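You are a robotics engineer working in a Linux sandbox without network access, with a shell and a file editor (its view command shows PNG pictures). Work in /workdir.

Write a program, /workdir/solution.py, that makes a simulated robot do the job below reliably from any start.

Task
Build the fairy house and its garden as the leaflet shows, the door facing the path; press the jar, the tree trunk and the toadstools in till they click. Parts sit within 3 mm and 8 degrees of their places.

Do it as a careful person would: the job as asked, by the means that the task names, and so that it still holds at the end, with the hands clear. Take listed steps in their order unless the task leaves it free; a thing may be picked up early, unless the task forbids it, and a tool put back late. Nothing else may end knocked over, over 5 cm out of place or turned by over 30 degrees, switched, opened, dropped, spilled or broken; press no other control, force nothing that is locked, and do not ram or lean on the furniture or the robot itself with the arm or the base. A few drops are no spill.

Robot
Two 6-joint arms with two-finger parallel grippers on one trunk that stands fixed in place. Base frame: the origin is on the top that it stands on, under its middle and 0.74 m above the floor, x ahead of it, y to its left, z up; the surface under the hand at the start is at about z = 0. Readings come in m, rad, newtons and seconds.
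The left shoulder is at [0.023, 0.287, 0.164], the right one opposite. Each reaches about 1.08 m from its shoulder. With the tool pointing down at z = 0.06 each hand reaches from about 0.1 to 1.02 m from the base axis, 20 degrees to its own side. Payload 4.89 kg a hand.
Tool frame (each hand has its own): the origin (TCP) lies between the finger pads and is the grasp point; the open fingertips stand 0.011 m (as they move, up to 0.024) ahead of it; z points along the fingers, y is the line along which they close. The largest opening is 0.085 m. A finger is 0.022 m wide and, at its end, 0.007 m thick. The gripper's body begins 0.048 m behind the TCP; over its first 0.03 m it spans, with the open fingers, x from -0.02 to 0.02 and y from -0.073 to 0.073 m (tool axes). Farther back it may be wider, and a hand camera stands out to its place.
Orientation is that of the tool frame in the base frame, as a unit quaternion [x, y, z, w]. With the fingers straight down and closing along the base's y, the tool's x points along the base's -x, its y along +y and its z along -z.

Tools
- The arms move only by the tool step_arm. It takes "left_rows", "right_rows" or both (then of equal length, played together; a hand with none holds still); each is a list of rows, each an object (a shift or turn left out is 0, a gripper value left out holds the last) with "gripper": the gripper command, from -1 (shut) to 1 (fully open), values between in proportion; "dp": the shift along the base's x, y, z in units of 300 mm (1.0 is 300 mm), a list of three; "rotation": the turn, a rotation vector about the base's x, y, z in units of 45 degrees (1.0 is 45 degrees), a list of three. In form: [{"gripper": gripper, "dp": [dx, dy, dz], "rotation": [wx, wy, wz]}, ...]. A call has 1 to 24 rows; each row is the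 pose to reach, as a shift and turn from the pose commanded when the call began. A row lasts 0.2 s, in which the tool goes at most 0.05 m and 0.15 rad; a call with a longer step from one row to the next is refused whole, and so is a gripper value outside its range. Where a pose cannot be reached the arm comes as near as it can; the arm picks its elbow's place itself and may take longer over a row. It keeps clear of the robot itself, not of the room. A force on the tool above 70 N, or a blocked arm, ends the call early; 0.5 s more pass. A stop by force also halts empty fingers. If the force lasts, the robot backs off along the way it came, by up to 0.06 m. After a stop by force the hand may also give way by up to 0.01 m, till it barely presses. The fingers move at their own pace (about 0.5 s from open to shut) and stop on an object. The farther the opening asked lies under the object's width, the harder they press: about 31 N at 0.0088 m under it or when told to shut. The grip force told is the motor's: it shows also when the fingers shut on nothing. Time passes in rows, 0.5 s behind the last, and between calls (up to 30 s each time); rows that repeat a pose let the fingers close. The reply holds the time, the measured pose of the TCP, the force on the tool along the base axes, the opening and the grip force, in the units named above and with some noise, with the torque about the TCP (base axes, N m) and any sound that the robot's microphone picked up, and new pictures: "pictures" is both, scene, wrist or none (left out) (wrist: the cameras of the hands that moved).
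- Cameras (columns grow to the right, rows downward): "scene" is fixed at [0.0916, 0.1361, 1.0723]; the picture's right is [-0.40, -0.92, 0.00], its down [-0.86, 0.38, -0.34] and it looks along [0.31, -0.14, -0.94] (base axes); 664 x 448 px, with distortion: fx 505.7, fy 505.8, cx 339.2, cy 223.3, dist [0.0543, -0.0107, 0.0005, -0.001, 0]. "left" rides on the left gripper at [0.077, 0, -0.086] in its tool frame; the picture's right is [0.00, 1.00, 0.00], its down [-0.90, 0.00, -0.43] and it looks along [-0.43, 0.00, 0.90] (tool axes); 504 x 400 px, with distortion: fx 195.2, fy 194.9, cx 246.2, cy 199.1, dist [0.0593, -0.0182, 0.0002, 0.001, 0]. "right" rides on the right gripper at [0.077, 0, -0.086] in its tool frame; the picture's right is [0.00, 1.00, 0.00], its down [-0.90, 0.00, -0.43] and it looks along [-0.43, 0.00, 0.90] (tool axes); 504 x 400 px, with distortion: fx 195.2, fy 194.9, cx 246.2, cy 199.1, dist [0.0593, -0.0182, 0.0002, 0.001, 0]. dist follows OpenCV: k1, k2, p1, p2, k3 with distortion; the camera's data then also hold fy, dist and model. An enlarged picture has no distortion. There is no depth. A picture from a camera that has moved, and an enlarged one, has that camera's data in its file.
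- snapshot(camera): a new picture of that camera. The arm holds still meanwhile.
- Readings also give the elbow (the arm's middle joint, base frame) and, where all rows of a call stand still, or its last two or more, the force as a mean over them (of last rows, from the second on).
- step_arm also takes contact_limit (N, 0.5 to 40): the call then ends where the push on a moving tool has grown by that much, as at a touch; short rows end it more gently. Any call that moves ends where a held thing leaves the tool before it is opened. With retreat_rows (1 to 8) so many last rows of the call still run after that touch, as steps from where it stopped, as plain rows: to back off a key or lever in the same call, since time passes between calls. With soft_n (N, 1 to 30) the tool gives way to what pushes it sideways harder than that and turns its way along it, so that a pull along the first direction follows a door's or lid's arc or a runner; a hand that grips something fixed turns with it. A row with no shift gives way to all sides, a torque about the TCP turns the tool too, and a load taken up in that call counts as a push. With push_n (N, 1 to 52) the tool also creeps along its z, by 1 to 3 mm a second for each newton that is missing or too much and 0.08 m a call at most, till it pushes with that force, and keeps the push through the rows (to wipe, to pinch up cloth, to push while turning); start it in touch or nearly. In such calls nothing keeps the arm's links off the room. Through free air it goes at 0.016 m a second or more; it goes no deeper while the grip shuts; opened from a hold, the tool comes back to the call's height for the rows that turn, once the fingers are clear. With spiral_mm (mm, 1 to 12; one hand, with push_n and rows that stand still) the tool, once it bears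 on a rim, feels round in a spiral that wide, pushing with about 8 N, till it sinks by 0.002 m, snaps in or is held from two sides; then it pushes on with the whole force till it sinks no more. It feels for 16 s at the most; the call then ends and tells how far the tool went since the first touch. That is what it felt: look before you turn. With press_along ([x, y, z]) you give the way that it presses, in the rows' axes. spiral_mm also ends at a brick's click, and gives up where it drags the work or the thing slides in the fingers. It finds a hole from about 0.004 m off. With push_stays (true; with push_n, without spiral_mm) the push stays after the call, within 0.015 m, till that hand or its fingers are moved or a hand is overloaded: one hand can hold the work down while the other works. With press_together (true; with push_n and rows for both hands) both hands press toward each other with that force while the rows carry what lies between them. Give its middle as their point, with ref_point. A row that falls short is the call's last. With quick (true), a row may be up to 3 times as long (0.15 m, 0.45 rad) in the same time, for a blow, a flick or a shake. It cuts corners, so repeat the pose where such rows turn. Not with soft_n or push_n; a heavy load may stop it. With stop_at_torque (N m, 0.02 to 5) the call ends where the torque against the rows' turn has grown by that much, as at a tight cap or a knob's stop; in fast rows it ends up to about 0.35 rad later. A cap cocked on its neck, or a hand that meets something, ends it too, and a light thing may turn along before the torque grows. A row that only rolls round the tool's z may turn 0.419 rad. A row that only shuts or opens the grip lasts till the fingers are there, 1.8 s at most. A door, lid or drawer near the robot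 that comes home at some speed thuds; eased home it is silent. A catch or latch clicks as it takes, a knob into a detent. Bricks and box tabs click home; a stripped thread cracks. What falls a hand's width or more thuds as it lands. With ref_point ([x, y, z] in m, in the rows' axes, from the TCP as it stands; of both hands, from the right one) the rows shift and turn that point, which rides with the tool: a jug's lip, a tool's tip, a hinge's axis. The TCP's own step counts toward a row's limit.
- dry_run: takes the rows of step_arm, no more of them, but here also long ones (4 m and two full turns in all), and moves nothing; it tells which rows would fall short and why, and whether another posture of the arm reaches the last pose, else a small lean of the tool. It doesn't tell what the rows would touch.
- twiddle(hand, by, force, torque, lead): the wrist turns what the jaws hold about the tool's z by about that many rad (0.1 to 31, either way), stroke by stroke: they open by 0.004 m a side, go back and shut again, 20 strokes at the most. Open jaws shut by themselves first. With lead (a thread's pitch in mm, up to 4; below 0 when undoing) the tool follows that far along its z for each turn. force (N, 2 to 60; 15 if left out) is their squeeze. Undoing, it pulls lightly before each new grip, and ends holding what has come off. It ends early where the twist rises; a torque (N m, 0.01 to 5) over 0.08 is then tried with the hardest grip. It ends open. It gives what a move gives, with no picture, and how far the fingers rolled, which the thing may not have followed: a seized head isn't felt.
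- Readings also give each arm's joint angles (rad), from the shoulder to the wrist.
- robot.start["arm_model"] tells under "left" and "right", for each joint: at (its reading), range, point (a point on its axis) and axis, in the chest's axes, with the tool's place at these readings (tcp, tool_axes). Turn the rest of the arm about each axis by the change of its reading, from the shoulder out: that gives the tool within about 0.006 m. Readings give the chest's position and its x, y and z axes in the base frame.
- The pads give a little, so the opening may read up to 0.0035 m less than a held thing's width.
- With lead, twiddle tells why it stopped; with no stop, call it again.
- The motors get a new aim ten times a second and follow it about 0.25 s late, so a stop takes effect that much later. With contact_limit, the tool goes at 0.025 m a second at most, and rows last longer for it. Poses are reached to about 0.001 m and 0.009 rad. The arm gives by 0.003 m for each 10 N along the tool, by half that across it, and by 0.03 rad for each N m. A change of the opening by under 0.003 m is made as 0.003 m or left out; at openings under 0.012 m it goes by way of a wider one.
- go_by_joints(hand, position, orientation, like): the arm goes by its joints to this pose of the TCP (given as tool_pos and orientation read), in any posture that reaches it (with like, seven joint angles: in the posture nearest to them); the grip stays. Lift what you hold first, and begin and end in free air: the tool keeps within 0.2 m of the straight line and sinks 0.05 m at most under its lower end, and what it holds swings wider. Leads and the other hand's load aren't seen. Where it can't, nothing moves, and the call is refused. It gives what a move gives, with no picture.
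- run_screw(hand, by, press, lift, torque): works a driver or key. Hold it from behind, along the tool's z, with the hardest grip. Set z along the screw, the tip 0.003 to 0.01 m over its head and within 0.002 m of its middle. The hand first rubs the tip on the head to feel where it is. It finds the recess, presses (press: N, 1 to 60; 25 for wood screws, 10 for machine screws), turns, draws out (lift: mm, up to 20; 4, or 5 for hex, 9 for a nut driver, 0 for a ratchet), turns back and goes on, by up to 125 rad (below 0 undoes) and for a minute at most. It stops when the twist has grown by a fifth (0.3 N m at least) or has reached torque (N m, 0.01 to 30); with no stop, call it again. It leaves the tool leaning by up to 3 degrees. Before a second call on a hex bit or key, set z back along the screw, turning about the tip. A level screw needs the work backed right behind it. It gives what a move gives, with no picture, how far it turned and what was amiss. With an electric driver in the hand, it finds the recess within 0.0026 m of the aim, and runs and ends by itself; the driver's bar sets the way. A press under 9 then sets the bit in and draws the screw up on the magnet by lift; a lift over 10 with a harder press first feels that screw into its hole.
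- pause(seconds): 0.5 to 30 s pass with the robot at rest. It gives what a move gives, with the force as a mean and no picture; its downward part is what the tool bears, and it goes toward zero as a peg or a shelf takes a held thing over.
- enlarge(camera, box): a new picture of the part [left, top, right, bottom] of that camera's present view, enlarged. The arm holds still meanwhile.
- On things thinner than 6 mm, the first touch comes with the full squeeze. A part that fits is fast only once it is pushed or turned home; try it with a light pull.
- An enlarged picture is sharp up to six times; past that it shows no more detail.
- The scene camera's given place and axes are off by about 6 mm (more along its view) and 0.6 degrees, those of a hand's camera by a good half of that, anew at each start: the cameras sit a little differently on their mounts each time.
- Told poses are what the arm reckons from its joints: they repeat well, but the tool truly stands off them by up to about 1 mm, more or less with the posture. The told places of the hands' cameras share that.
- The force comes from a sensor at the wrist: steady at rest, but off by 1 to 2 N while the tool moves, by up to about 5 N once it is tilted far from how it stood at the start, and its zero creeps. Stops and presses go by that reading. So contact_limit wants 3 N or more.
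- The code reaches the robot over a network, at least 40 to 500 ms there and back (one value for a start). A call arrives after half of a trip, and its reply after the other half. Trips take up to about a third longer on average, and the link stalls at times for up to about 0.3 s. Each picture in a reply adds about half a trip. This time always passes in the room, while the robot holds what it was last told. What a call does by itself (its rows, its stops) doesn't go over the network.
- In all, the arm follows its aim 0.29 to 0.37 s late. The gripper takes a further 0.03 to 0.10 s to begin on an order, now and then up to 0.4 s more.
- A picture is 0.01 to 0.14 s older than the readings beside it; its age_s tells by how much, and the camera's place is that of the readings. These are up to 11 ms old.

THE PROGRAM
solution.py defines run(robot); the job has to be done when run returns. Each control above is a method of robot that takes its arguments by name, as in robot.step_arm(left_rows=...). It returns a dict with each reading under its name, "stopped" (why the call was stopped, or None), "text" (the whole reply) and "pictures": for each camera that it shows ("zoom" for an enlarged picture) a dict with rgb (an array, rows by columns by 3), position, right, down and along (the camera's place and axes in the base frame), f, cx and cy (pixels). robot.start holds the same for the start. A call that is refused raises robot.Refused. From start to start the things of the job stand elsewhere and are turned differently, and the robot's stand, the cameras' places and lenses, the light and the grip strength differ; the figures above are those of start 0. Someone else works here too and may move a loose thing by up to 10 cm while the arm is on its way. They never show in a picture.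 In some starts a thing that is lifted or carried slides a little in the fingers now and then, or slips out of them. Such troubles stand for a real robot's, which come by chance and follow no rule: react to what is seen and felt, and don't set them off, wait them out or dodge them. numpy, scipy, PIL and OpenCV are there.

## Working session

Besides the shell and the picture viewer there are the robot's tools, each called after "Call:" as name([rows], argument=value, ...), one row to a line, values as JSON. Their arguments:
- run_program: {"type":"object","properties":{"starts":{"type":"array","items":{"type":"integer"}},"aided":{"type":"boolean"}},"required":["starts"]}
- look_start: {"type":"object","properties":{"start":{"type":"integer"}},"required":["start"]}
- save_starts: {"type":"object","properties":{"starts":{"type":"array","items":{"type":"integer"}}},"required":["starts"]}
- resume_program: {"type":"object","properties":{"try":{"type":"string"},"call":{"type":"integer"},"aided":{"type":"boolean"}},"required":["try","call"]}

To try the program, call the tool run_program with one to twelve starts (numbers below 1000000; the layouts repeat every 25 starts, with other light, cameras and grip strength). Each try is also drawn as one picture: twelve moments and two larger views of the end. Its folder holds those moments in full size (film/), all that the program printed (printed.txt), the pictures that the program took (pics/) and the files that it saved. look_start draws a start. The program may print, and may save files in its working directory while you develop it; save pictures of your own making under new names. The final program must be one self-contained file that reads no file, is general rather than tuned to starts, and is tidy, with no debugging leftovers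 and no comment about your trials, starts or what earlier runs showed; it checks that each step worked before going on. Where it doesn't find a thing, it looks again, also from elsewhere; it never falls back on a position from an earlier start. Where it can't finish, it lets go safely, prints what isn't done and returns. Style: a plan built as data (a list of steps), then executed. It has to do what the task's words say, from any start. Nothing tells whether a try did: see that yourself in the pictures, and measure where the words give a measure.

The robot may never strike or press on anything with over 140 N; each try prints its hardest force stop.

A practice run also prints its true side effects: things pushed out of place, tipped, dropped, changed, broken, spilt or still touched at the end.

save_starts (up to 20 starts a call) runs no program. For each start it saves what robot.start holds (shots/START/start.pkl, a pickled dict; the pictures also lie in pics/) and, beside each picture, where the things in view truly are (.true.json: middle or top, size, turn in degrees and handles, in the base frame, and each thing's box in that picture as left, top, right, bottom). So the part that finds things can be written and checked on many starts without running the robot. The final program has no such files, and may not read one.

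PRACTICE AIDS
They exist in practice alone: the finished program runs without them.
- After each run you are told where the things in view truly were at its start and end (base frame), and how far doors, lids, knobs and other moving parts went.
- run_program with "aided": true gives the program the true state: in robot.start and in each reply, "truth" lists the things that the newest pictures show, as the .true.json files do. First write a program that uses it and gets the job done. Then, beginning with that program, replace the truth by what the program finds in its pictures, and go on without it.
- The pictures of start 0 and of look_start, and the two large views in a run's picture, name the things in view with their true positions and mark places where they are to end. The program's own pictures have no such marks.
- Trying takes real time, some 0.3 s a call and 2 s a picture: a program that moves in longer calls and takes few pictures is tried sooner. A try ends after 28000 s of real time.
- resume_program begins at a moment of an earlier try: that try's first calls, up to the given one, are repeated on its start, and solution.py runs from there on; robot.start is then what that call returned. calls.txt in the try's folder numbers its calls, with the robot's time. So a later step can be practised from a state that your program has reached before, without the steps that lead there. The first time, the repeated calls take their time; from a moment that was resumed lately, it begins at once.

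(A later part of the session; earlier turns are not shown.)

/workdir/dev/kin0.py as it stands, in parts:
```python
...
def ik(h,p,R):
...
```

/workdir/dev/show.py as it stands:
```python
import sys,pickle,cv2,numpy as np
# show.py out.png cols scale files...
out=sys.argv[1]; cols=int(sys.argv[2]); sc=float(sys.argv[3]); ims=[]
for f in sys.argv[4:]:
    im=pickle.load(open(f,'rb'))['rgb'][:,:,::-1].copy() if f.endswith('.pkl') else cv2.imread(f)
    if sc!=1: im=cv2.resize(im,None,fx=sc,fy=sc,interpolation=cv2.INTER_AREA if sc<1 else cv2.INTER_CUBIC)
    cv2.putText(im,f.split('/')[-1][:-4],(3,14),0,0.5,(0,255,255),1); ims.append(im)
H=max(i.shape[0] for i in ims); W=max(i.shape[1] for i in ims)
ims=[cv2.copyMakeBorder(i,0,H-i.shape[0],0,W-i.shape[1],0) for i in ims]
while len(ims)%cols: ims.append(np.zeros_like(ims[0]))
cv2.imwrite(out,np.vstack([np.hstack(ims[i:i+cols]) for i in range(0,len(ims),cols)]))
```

View /workdir/dev/a.png

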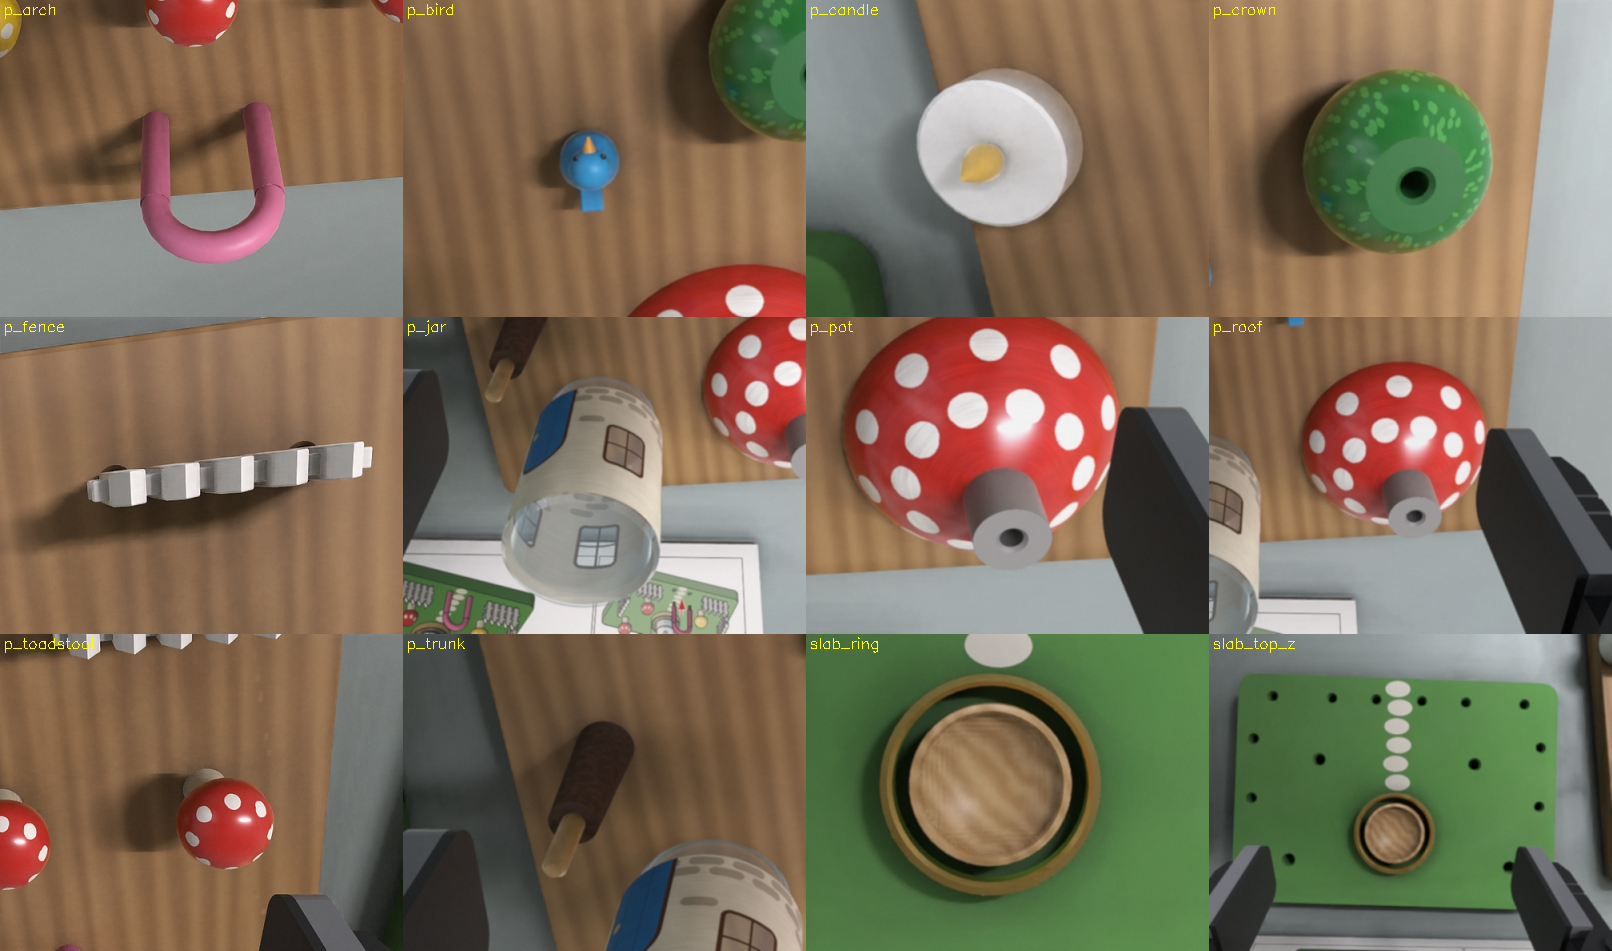

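View /workdir/dev/b.png

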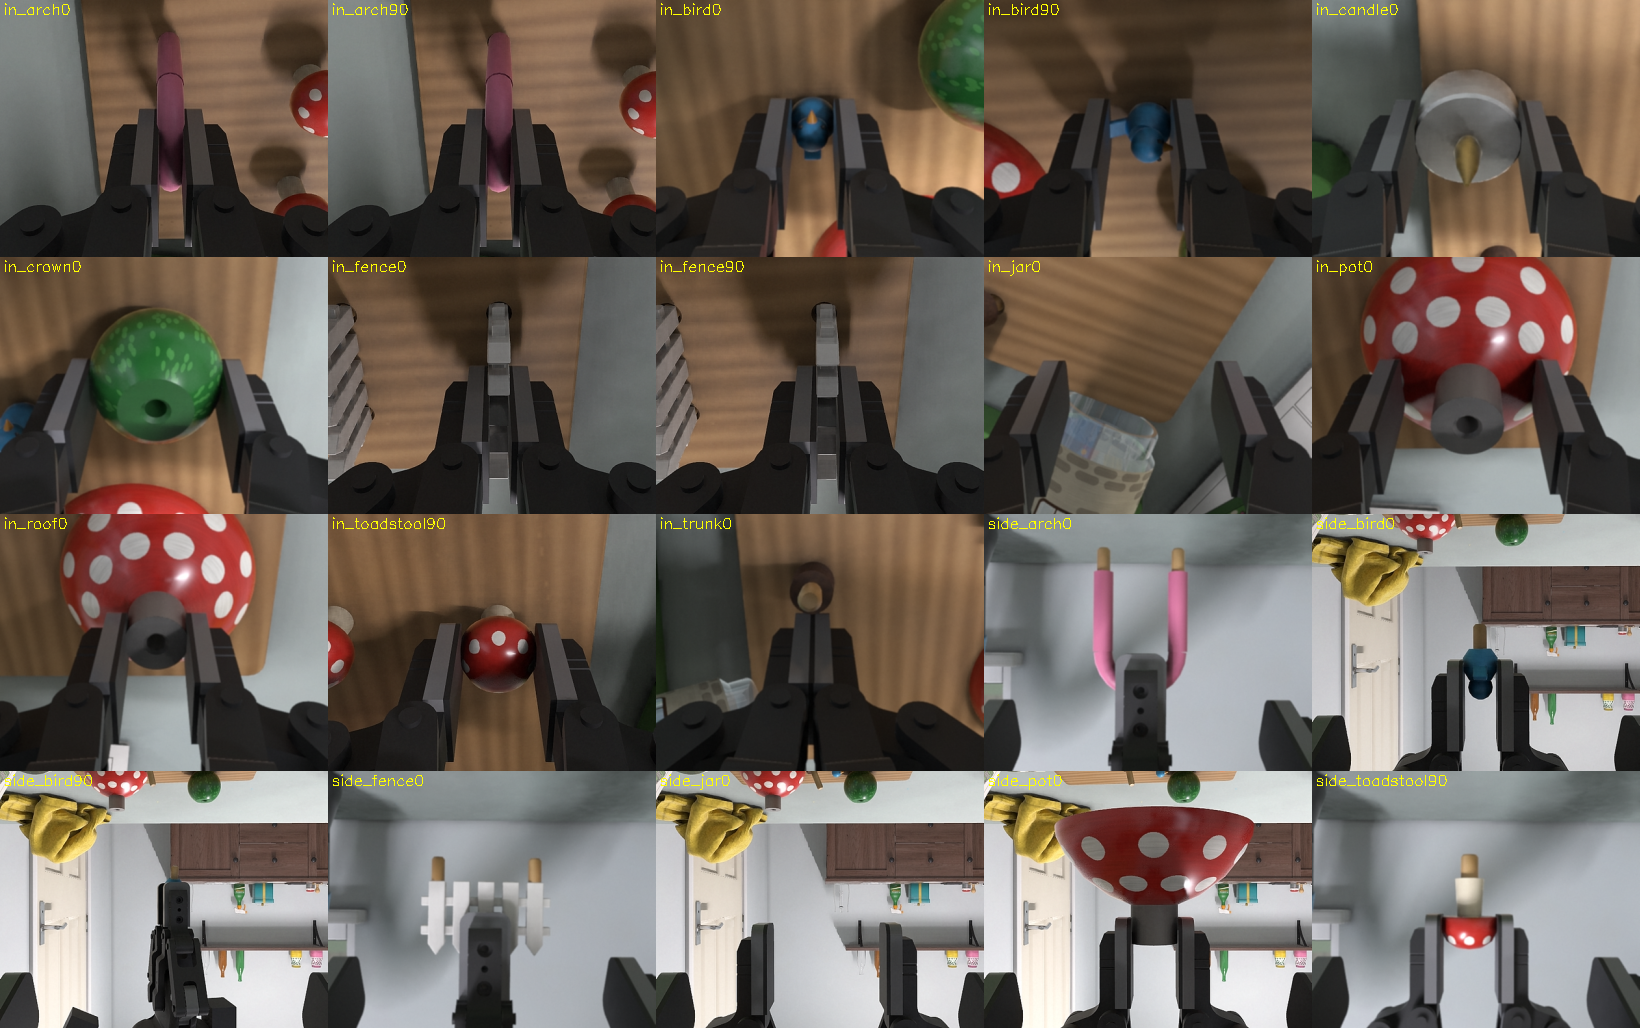

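```bash
cd /workdir && ls shots/0/pics && python3 - <<'E'
import json,glob
for s in range(25):
    T={}
    for f in glob.glob(f'shots/{s}/pics/*.true.json'):
        d=json.load(open(f)); d=d if isinstance(d,list) else d.get('things',d)
        for t in d: T[(t['name'],tuple(t.get('centre',t.get('top',[]))))]=t
    out=[]
    for (n,c),t in sorted(T.items()):
        k=n.split()[-1]
        if k=='slab': out.insert(0,f"slab({c[0]:.2f},{c[1]:.2f})y{t['yaw']}")
        if k in('jar','bird','pot','toadstool'):
            if k=='jar' or t['tilt']>12 or t['foot_top_z'][0]<0.005 or t['foot_top_z'][0]>0.012: out.append(f"{k[:4]}({c[0]:.2f},{c[1]:.2f},{c[2]:.3f})t{t['tilt']}")
        elif k in('trunk','arch','fence','crown','candle','roof') and t['tilt']>5: out.append(f"!{k}t{t['tilt']}")
    print(s,' '.join(out))
E
```

```text
000_left.json
000_left.png
000_left.true.json
000_right.json
000_right.png
000_right.true.json
000_scene.json
000_scene.png
000_scene.true.json
0 slab(0.43,0.01)y-91.0 jar(0.44,0.23,0.047)t90 toad(0.31,-0.15,0.010)t73 toad(0.51,-0.23,0.010)t73
1 slab(0.30,0.14)y-5.0 jar(0.34,0.35,0.057)t0 toad(0.27,-0.28,0.010)t73 toad(0.46,-0.11,0.010)t73
2 slab(0.34,0.00)y-90.0 jar(0.46,0.12,0.039)t180 bird(0.18,0.45,0.008)t107 toad(0.32,-0.41,0.010)t73 toad(0.40,-0.14,0.010)t73
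3 slab(0.40,0.10)y-90.0 jar(0.52,0.28,0.028)t90 toad(0.32,-0.05,0.017)t116 toad(0.51,-0.13,0.010)t73 toad(0.51,-0.21,0.010)t72
4 slab(0.36,0.04)y-95.0 jar(0.44,0.24,0.047)t90 toad(0.21,-0.35,0.010)t73 toad(0.39,-0.35,0.010)t73
5 slab(0.43,0.10)y-92.0 jar(0.45,0.32,0.057)t0
6 slab(0.39,0.17)y-91.0 jar(0.45,0.38,0.047)t90 bird(0.50,0.45,0.017)t0 toad(0.30,-0.25,0.010)t73 toad(0.39,0.03,0.021)t180 toad(0.51,-0.11,0.010)t73
7 slab(0.42,0.14)y95.0 pot(0.33,0.53,0.015)t0 jar(0.45,0.34,0.047)t90 toad(0.43,-0.27,0.010)t72 toad(0.50,-0.18,0.016)t110 toad(0.53,-0.09,0.010)t73
8 slab(0.40,0.15)y-90.0 pot(0.34,0.32,0.008)t88 jar(0.46,0.34,0.047)t90 toad(0.36,0.01,0.022)t168 toad(0.40,-0.23,0.010)t73 toad(0.49,-0.05,0.010)t73
9 slab(0.36,-0.06)y-85.0 pot(0.23,0.09,0.008)t88 jar(0.49,0.17,0.029)t90 bird(0.26,0.33,0.017)t0 toad(0.45,-0.35,0.010)t73 toad(0.54,-0.33,0.010)t73
10 slab(0.34,-0.05)y-90.0 pot(0.28,0.33,0.015)t0 jar(0.40,0.12,0.047)t90 bird(0.29,0.10,0.017)t0 toad(0.29,-0.43,0.010)t73 toad(0.33,-0.20,0.016)t108 toad(0.48,-0.37,0.010)t73
11 slab(0.39,0.04)y179.0 jar(0.46,0.29,0.047)t90 bird(0.35,0.25,0.017)t0 toad(0.40,-0.28,0.010)t73 toad(0.47,-0.31,0.010)t72
12 slab(0.40,0.06)y-87.0 jar(0.49,0.26,0.047)t90 bird(0.35,0.42,0.017)t0 toad(0.29,-0.34,0.010)t72 toad(0.47,-0.09,0.010)t73
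13 slab(0.45,0.10)y89.0 pot(0.33,0.25,0.015)t0 jar(0.43,0.32,0.047)t90 bird(0.29,0.48,0.008)t88 toad(0.36,-0.33,0.010)t73 toad(0.44,-0.05,0.010)t73
14 slab(0.33,0.06)y-91.0 pot(0.21,0.44,0.008)t88 jar(0.36,0.27,0.057)t0 toad(0.24,-0.34,0.010)t73 toad(0.24,-0.10,0.010)t73 toad(0.37,-0.35,0.010)t73
15 slab(0.29,0.00)y-90.0 pot(0.23,0.14,0.008)t88 jar(0.37,0.18,0.047)t90 bird(0.34,0.41,0.017)t0 toad(0.38,-0.15,0.010)t73 toad(0.39,-0.27,0.010)t73
16 slab(0.28,0.00)y-92.0 pot(0.32,0.15,0.015)t0 jar(0.43,0.22,0.029)t90 bird(0.23,0.37,0.017)t0 toad(0.27,-0.14,0.010)t73 toad(0.40,-0.26,0.016)t109 toad(0.52,-0.31,0.010)t73
17 slab(0.36,0.05)y-79.0 jar(0.39,0.27,0.057)t0 toad(0.32,-0.33,0.010)t74 toad(0.43,-0.32,0.010)t73
18 slab(0.33,-0.05)y-89.0 pot(0.23,0.34,0.008)t88 jar(0.42,0.16,0.047)t91 toad(0.29,-0.42,0.010)t72 toad(0.35,-0.20,0.010)t73
19 slab(0.35,0.12)y179.0 jar(0.38,0.28,0.047)t90 toad(0.27,-0.25,0.010)t73 toad(0.38,-0.25,0.021)t146
20 slab(0.34,0.05)y-90.0 jar(0.39,0.27,0.057)t0 bird(0.40,0.20,0.017)t0 toad(0.33,-0.10,0.010)t73 toad(0.49,-0.17,0.010)t72
21 slab(0.40,0.06)y-88.0 jar(0.44,0.27,0.057)t0 bird(0.37,0.43,0.009)t103 toad(0.32,-0.10,0.010)t73 toad(0.46,-0.34,0.010)t73 toad(0.46,-0.11,0.010)t73
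22 slab(0.45,0.10)y-89.0 pot(0.36,0.26,0.015)t0 jar(0.45,0.33,0.047)t90 toad(0.27,-0.28,0.010)t73 toad(0.30,-0.04,0.010)t73
23 slab(0.40,0.03)y180.0 pot(0.28,0.38,0.015)t0 jar(0.55,0.21,0.028)t90 toad(0.51,-0.20,0.015)t100
24 slab(0.34,-0.05)y-90.0 pot(0.44,0.30,0.015)t0 jar(0.39,0.15,0.047)t90 toad(0.29,-0.20,0.010)t73 toad(0.41,-0.19,0.010)t73 toad(0.49,-0.34,0.010)t72
```

```bash
cd /workdir && python3 dev/show.py dev/a.png 2 1.3 runs/010_start0/shelf{0,1}.pkl runs/010_start17/shelf{0,1}.pkl && python3 - <<'E'
import pickle,numpy as np,json
for f in ['runs/010_start0/shelf0.pkl','runs/010_start0/shelf1.pkl','runs/010_start17/shelf0.pkl','runs/010_start17/shelf1.pkl']:
    d=pickle.load(open(f,'rb')); print({k:d[k] for k in('position','right','down','along','f','cx','cy')})
d=json.load(open('shots/0/pics/000_scene.true.json')); print(json.dumps(d)[:1500])
import sys; sys.path.insert(0,'dev'); from kin0 import ik
from scipy.spatial.transform import Rotation as Rot
e=[]
for s in range(25):
    S=pickle.load(open(f'shots/{s}/start.pkl','rb'))
    for h in('left','right'):
        q=ik(h,np.array(S[h+'_tool_pos']),Rot.from_quat(S[h+'_orientation']).as_matrix()); e.append(np.abs(q-np.delete(S[h+'_joint angles'],2)).max())
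    print(s,S['left_tool_pos'],S['right_tool_pos'],end=' | ')
print(max(e))
E
```

```text
{'position': array([0.3507, 0.3001, 0.2992]), 'right': array([-0.0069,  1.    ,  0.0034]), 'down': array([-0.2631, -0.0052,  0.9648]), 'along': array([0.9647, 0.0058, 0.2631]), 'f': 195.2, 'cx': 246.2, 'cy': 199.1}
{'position': array([0.3528, 0.3003, 0.4383]), 'right': array([-5.0e-04,  1.0e+00, -2.8e-03]), 'down': array([-0.2722,  0.0026,  0.9623]), 'along': array([0.9623, 0.0012, 0.2722]), 'f': 195.2, 'cx': 246.2, 'cy': 199.1}
{'position': array([0.3019, 0.2998, 0.2994]), 'right': array([-0.0054,  1.    ,  0.0036]), 'down': array([-0.2579, -0.0048,  0.9661]), 'along': array([0.9661, 0.0043, 0.2579]), 'f': 195.2, 'cx': 246.2, 'cy': 199.1}
{'position': array([0.3019, 0.3004, 0.438 ]), 'right': array([0.0041, 1.    , 0.0021]), 'down': array([-2.679e-01, -9.000e-04,  9.635e-01]), 'along': array([ 0.9635, -0.0045,  0.2679]), 'f': 195.2, 'cx': 246.2, 'cy': 199.1}
{"time_s": 0.0, "things": [{"name": "garden slab", "centre": [0.428, 0.013, 0.016], "size": [0.24, 0.17, 0.032], "yaw": -91.0, "tilt": 0, "foot_top_z": [0.0, 0.032], "box": [271, 179, 398, 285]}, {"name": "small electric candle", "centre": [0.326, 0.21, 0.037], "size": [0.036, 0.036, 0.037], "yaw": -3.0, "tilt": 0, "foot_top_z": [0.018, 0.055], "box": [257, 297, 275, 316]}, {"name": "spotted roof", "centre": [0.413, 0.331, 0.043], "size": [0.086, 0.086, 0.05], "yaw": 96.0, "tilt": 0, "foot_top_z": [0.018, 0.068], "box": [176, 271, 218, 312]}, {"name": "chimney pot", "centre": [0.263, 0.373, 0.022], "size": [0.016, 0.016, 0.03], "yaw": 119.0, "tilt": 1, "foot_top_z": [0.007, 0.037], "box": [193, 364, 204, 373]}, {"name": "tree crown", "centre": [0.301, 0.331, 0.037], "size": [0.043, 0.041, 0.038], "yaw": 96.0, "tilt": 0, "foot_top_z":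 [0.018, 0.056], "box": [201, 329, 223, 352]}, {"name": "little bird", "centre": [0.337, 0.281, 0.024], "size": [0.016, 0.024, 0.034], "yaw": -84.0, "tilt": 0, "foot_top_z": [0.007, 0.041], "box": [227, 309, 236, 320]}, {"name": "picket fence", "centre": [0.262, -0.221, 0.029], "size": [0.058, 0.006, 0.044], "yaw": -91.0, "tilt": 0, "foot_top_z": [0.007, 0.051], "box": [453, 248, 480, 263]}, {"name": "picket fence", "centre": [0.26, -0.315, 0.029], "size": [0.058, 0.006, 0.044], "yaw": -91.0, "tilt": 0, "foot_top_z": [0.007, 0.051], "box": [492, 232, 519, 247]}, {"name": "picket fence", "centre": [0.317, -0.222, 0.029], "size": [0.058, 0.006, 0.04
0 [0.5423, 0.1449, 0.275] [0.5792, -0.3534, 0.2752] | 1 [0.5546, 0.3867, 0.2779] [0.3856, -0.0461, 0.3291] | 2 [0.5574, 0.0616, 0.2791] [0.4666, -0.4007, 0.2717] | 3 [0.6503, 0.3393, 0.2854] [0.5373, -0.1625, 0.3368] | 4 [0.5325, 0.1784, 0.3008] [0.4803, -0.2887, 0.324] | 5 [0.5822, 0.2733, 0.2592] [0.6456, -0.2339, 0.2555] | 6 [0.49, 0.3833, 0.2483] [0.5599, -0.0426, 0.2782] | 7 [0.4848, 0.4379, 0.3476] [0.5502, -0.1124, 0.2805] | 8 [0.617, 0.5087, 0.2646] [0.4628, -0.1064, 0.3389] | 9 [0.5585, 0.053, 0.2561] [0.4309, -0.3591, 0.3471] | 10 [0.4739, 0.0284, 0.3094] [0.4275, -0.3635, 0.3032] | 11 [0.5373, 0.2794, 0.321] [0.5259, -0.1963, 0.3165] | 12 [0.6634, 0.2385, 0.263] [0.5166, -0.2192, 0.3489] | 13 [0.6373, 0.268, 0.2534] [0.5301, -0.1833, 0.3098] | 14 [0.4184, 0.2243, 0.3033] [0.4661, -0.0912, 0.2949] | 15 [0.3796, 0.0811, 0.3394] [0.3999, -0.2561, 0.3524] | 16 [0.5446, 0.1327, 0.25] [0.42, -0.2218, 0.3336] | 17 [0.4305, 0.1999, 0.322] [0.4282, -0.2051, 0.343] | 18 [0.4681, 0.0797, 0.3532] [0.4968, -0.3739, 0.2466] | 19 [0.4295, 0.3611, 0.3483] [0.5601, -0.035, 0.266] | 20 [0.6354, 0.3013, 0.2861] [0.5284, -0.1891, 0.2592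] | 21 [0.5296, 0.186, 0.2884] [0.638, -0.2373, 0.2893] | 22 [0.5919, 0.2963, 0.2994] [0.5842, -0.1371, 0.2739] | 23 [0.5328, 0.1759, 0.2943] [0.502, -0.2502, 0.3268] | 24 [0.5526, 0.0958, 0.2783] [0.4268, -0.3634, 0.3176] | 0.0028143037077072997
```

View /workdir/dev/a.png

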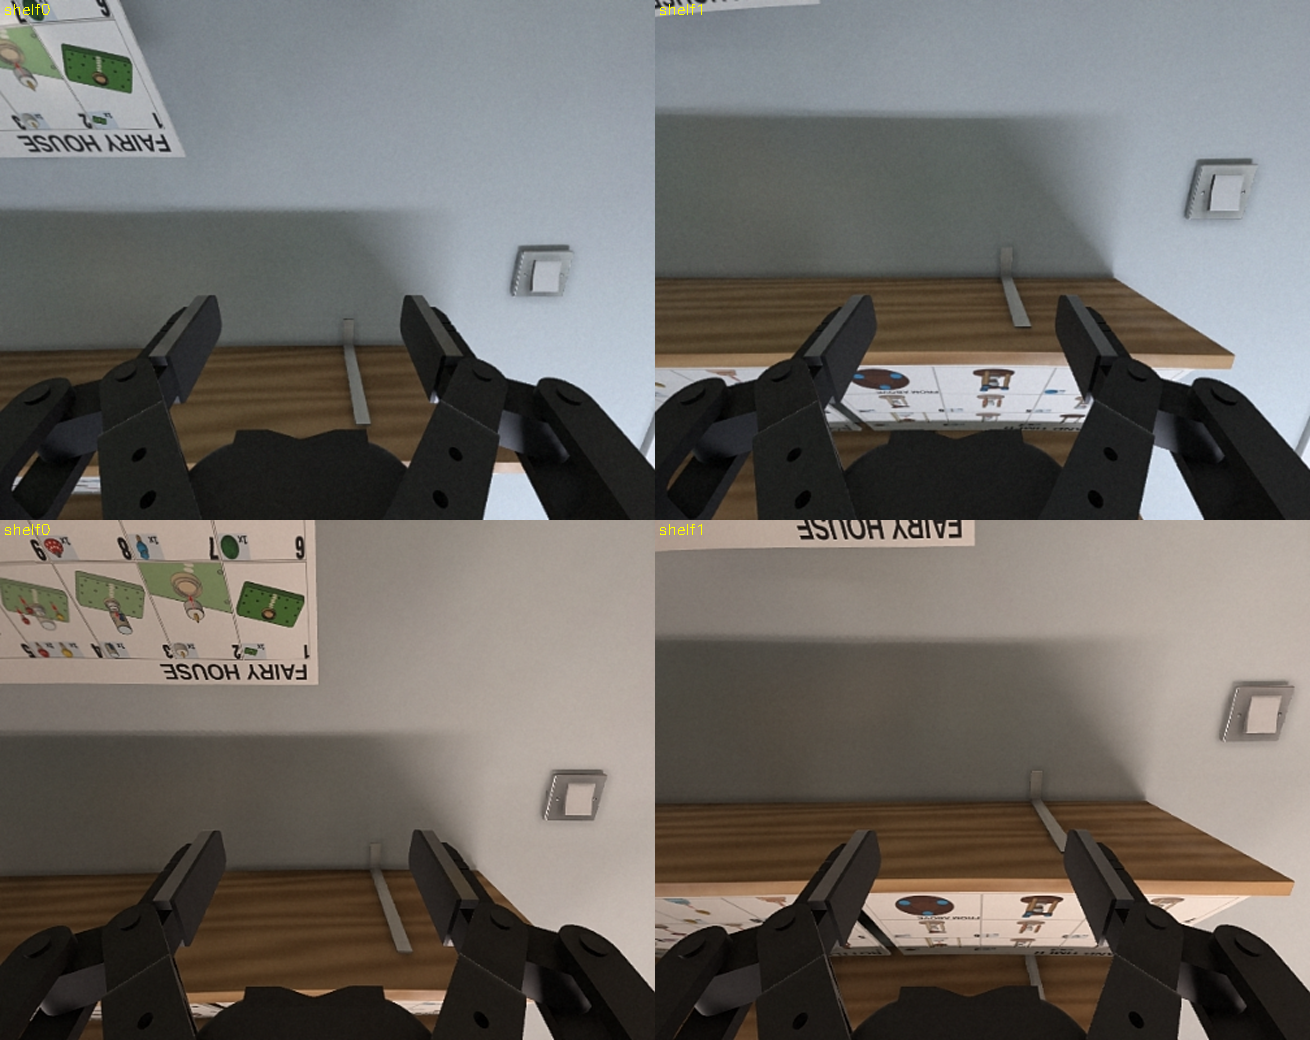

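```bash
cd /workdir && python3 - <<'E'
import pickle,numpy as np,cv2,json
def ray(f,px):
    d=pickle.load(open(f,'rb')); K=np.array([[d['f'],0,d['cx']],[0,d['fy'],d['cy']],[0,0,1]])
    u=cv2.undistortPoints(np.array([[px]],float),K,d['dist'])[0,0]
    return d['position'],u[0]*d['right']+u[1]*d['down']+d['along']
def tri(a,b):
    A=np.array([a[1][[0,2]],-b[1][[0,2]]]).T; t=np.linalg.solve(A,(b[0]-a[0])[[0,2]]); return a[0]+t[0]*a[1]
s=1.3
for st,w0,w1,f0,f1,c in((0,(320,347),(975-655,278),(510,463),(1160-655,354),None),(17,(320,871-520),(975-655,803-520),(320,991-520),(975-655,879-520),None)):
    P=lambda i,p:ray(f'runs/010_start{st}/shelf{i}.pkl',(p[0]/s,p[1]/s))
    print(st,'wall',tri(P(0,w0),P(1,w1)).round(3),'front',tri(P(0,f0),P(1,f1)).round(3))
for s in range(25):
    T={}
    for f in glob.glob(f'shots/{s}/pics/*.true.json') if (glob:=__import__('glob')) else 0:
        for t in json.load(open(f))['things']: T[t['name']]=t
    l=[t for n,t in T.items() if 'leaf' in n or 'instr' in n]
    print(s,[(t['centre'],t['yaw']) for t in l],T['garden slab']['centre'][:2],T['garden arch']['centre'][0])
print(set(T))
E
```

```text
0 wall [0.788 0.302 0.598] front [0.575 0.512 0.598]
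17 wall [0.747 0.301 0.609] front [0.524 0.3   0.605]
0 [] [0.428, 0.013] 0.436
1 [] [0.297, 0.136] 0.35
2 [] [0.345, 0.0] 0.4
3 [] [0.395, 0.1] 0.442
4 [] [0.356, 0.038] 0.4
5 [] [0.427, 0.097] 0.453
6 [] [0.393, 0.175] 0.45
7 [] [0.417, 0.137] 0.45
8 [] [0.395, 0.15] 0.45
9 [] [0.365, -0.058] 0.4
10 [] [0.345, -0.05] 0.4
11 [] [0.392, 0.04] 0.45
12 [] [0.4, 0.055] 0.45
13 [] [0.448, 0.099] 0.45
14 [] [0.332, 0.059] 0.35
15 [] [0.295, 0.0] 0.339
16 [] [0.276, 0.004] 0.35
17 [] [0.363, 0.052] 0.394
18 [] [0.328, -0.046] 0.4
19 [] [0.35, 0.121] 0.407
20 [] [0.345, 0.05] 0.4
21 [([0.608, 0.017, 0.133], -89.0)] [0.4, 0.058] 0.438
22 [] [0.446, 0.105] 0.45
23 [] [0.396, 0.026] 0.459
24 [] [0.345, -0.05] 0.4
{'toadstool', 'tree crown', 'garden arch', 'small electric candle', 'garden slab', 'tree trunk', 'cottage jar', 'little bird', 'spotted roof', 'picket fence', 'chimney pot'}
```

```bash
cd /workdir && cat > dev/t4.py <<'E'
import pickle,cv2,numpy as np,sys
ims=[]
for s in map(int,sys.argv[1:]):
    S=pickle.load(open(f'shots/{s}/start.pkl','rb')); c=S['pictures']['scene']
    X,Y=np.meshgrid(np.arange(0.95,-0.25,-0.004),np.arange(1.0,-1.0,-0.004),indexing='ij')
    P=np.stack([X,Y,0*X],-1)-c['position']; u=P@c['right']/(P@c['along']); v=P@c['down']/(P@c['along']); r=u*u+v*v; k=1+c['dist'][0]*r+c['dist'][1]*r*r
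    im=cv2.remap(c['rgb'][:,:,::-1].copy(),(u*k*c['f']+c['cx']).astype('f4'),(v*k*c['f']+c['cy']).astype('f4'),1)
    for y in(-0.8,-0.7,-0.6,-0.5,0,0.7): cv2.line(im,(int((1-y)/0.004),0),(int((1-y)/0.004),12),(0,255,255)); cv2.putText(im,str(y),(int((1-y)/0.004)-10,22),0,0.3,(0,255,255))
    for x in(0,0.7,0.8): cv2.line(im,(0,int((0.95-x)/0.004)),(12,int((0.95-x)/0.004)),(0,255,255))
    cv2.putText(im,str(s),(15,290),0,0.6,(0,255,255),2); ims.append(im)
cv2.imwrite('dev/a.png',np.vstack([np.hstack(ims[i:i+3]) for i in range(0,len(ims),3)]))
E
python3 dev/t4.py 0 2 6 8 1 10 14 16 19 22 24 11
```

```text
(no output)
```

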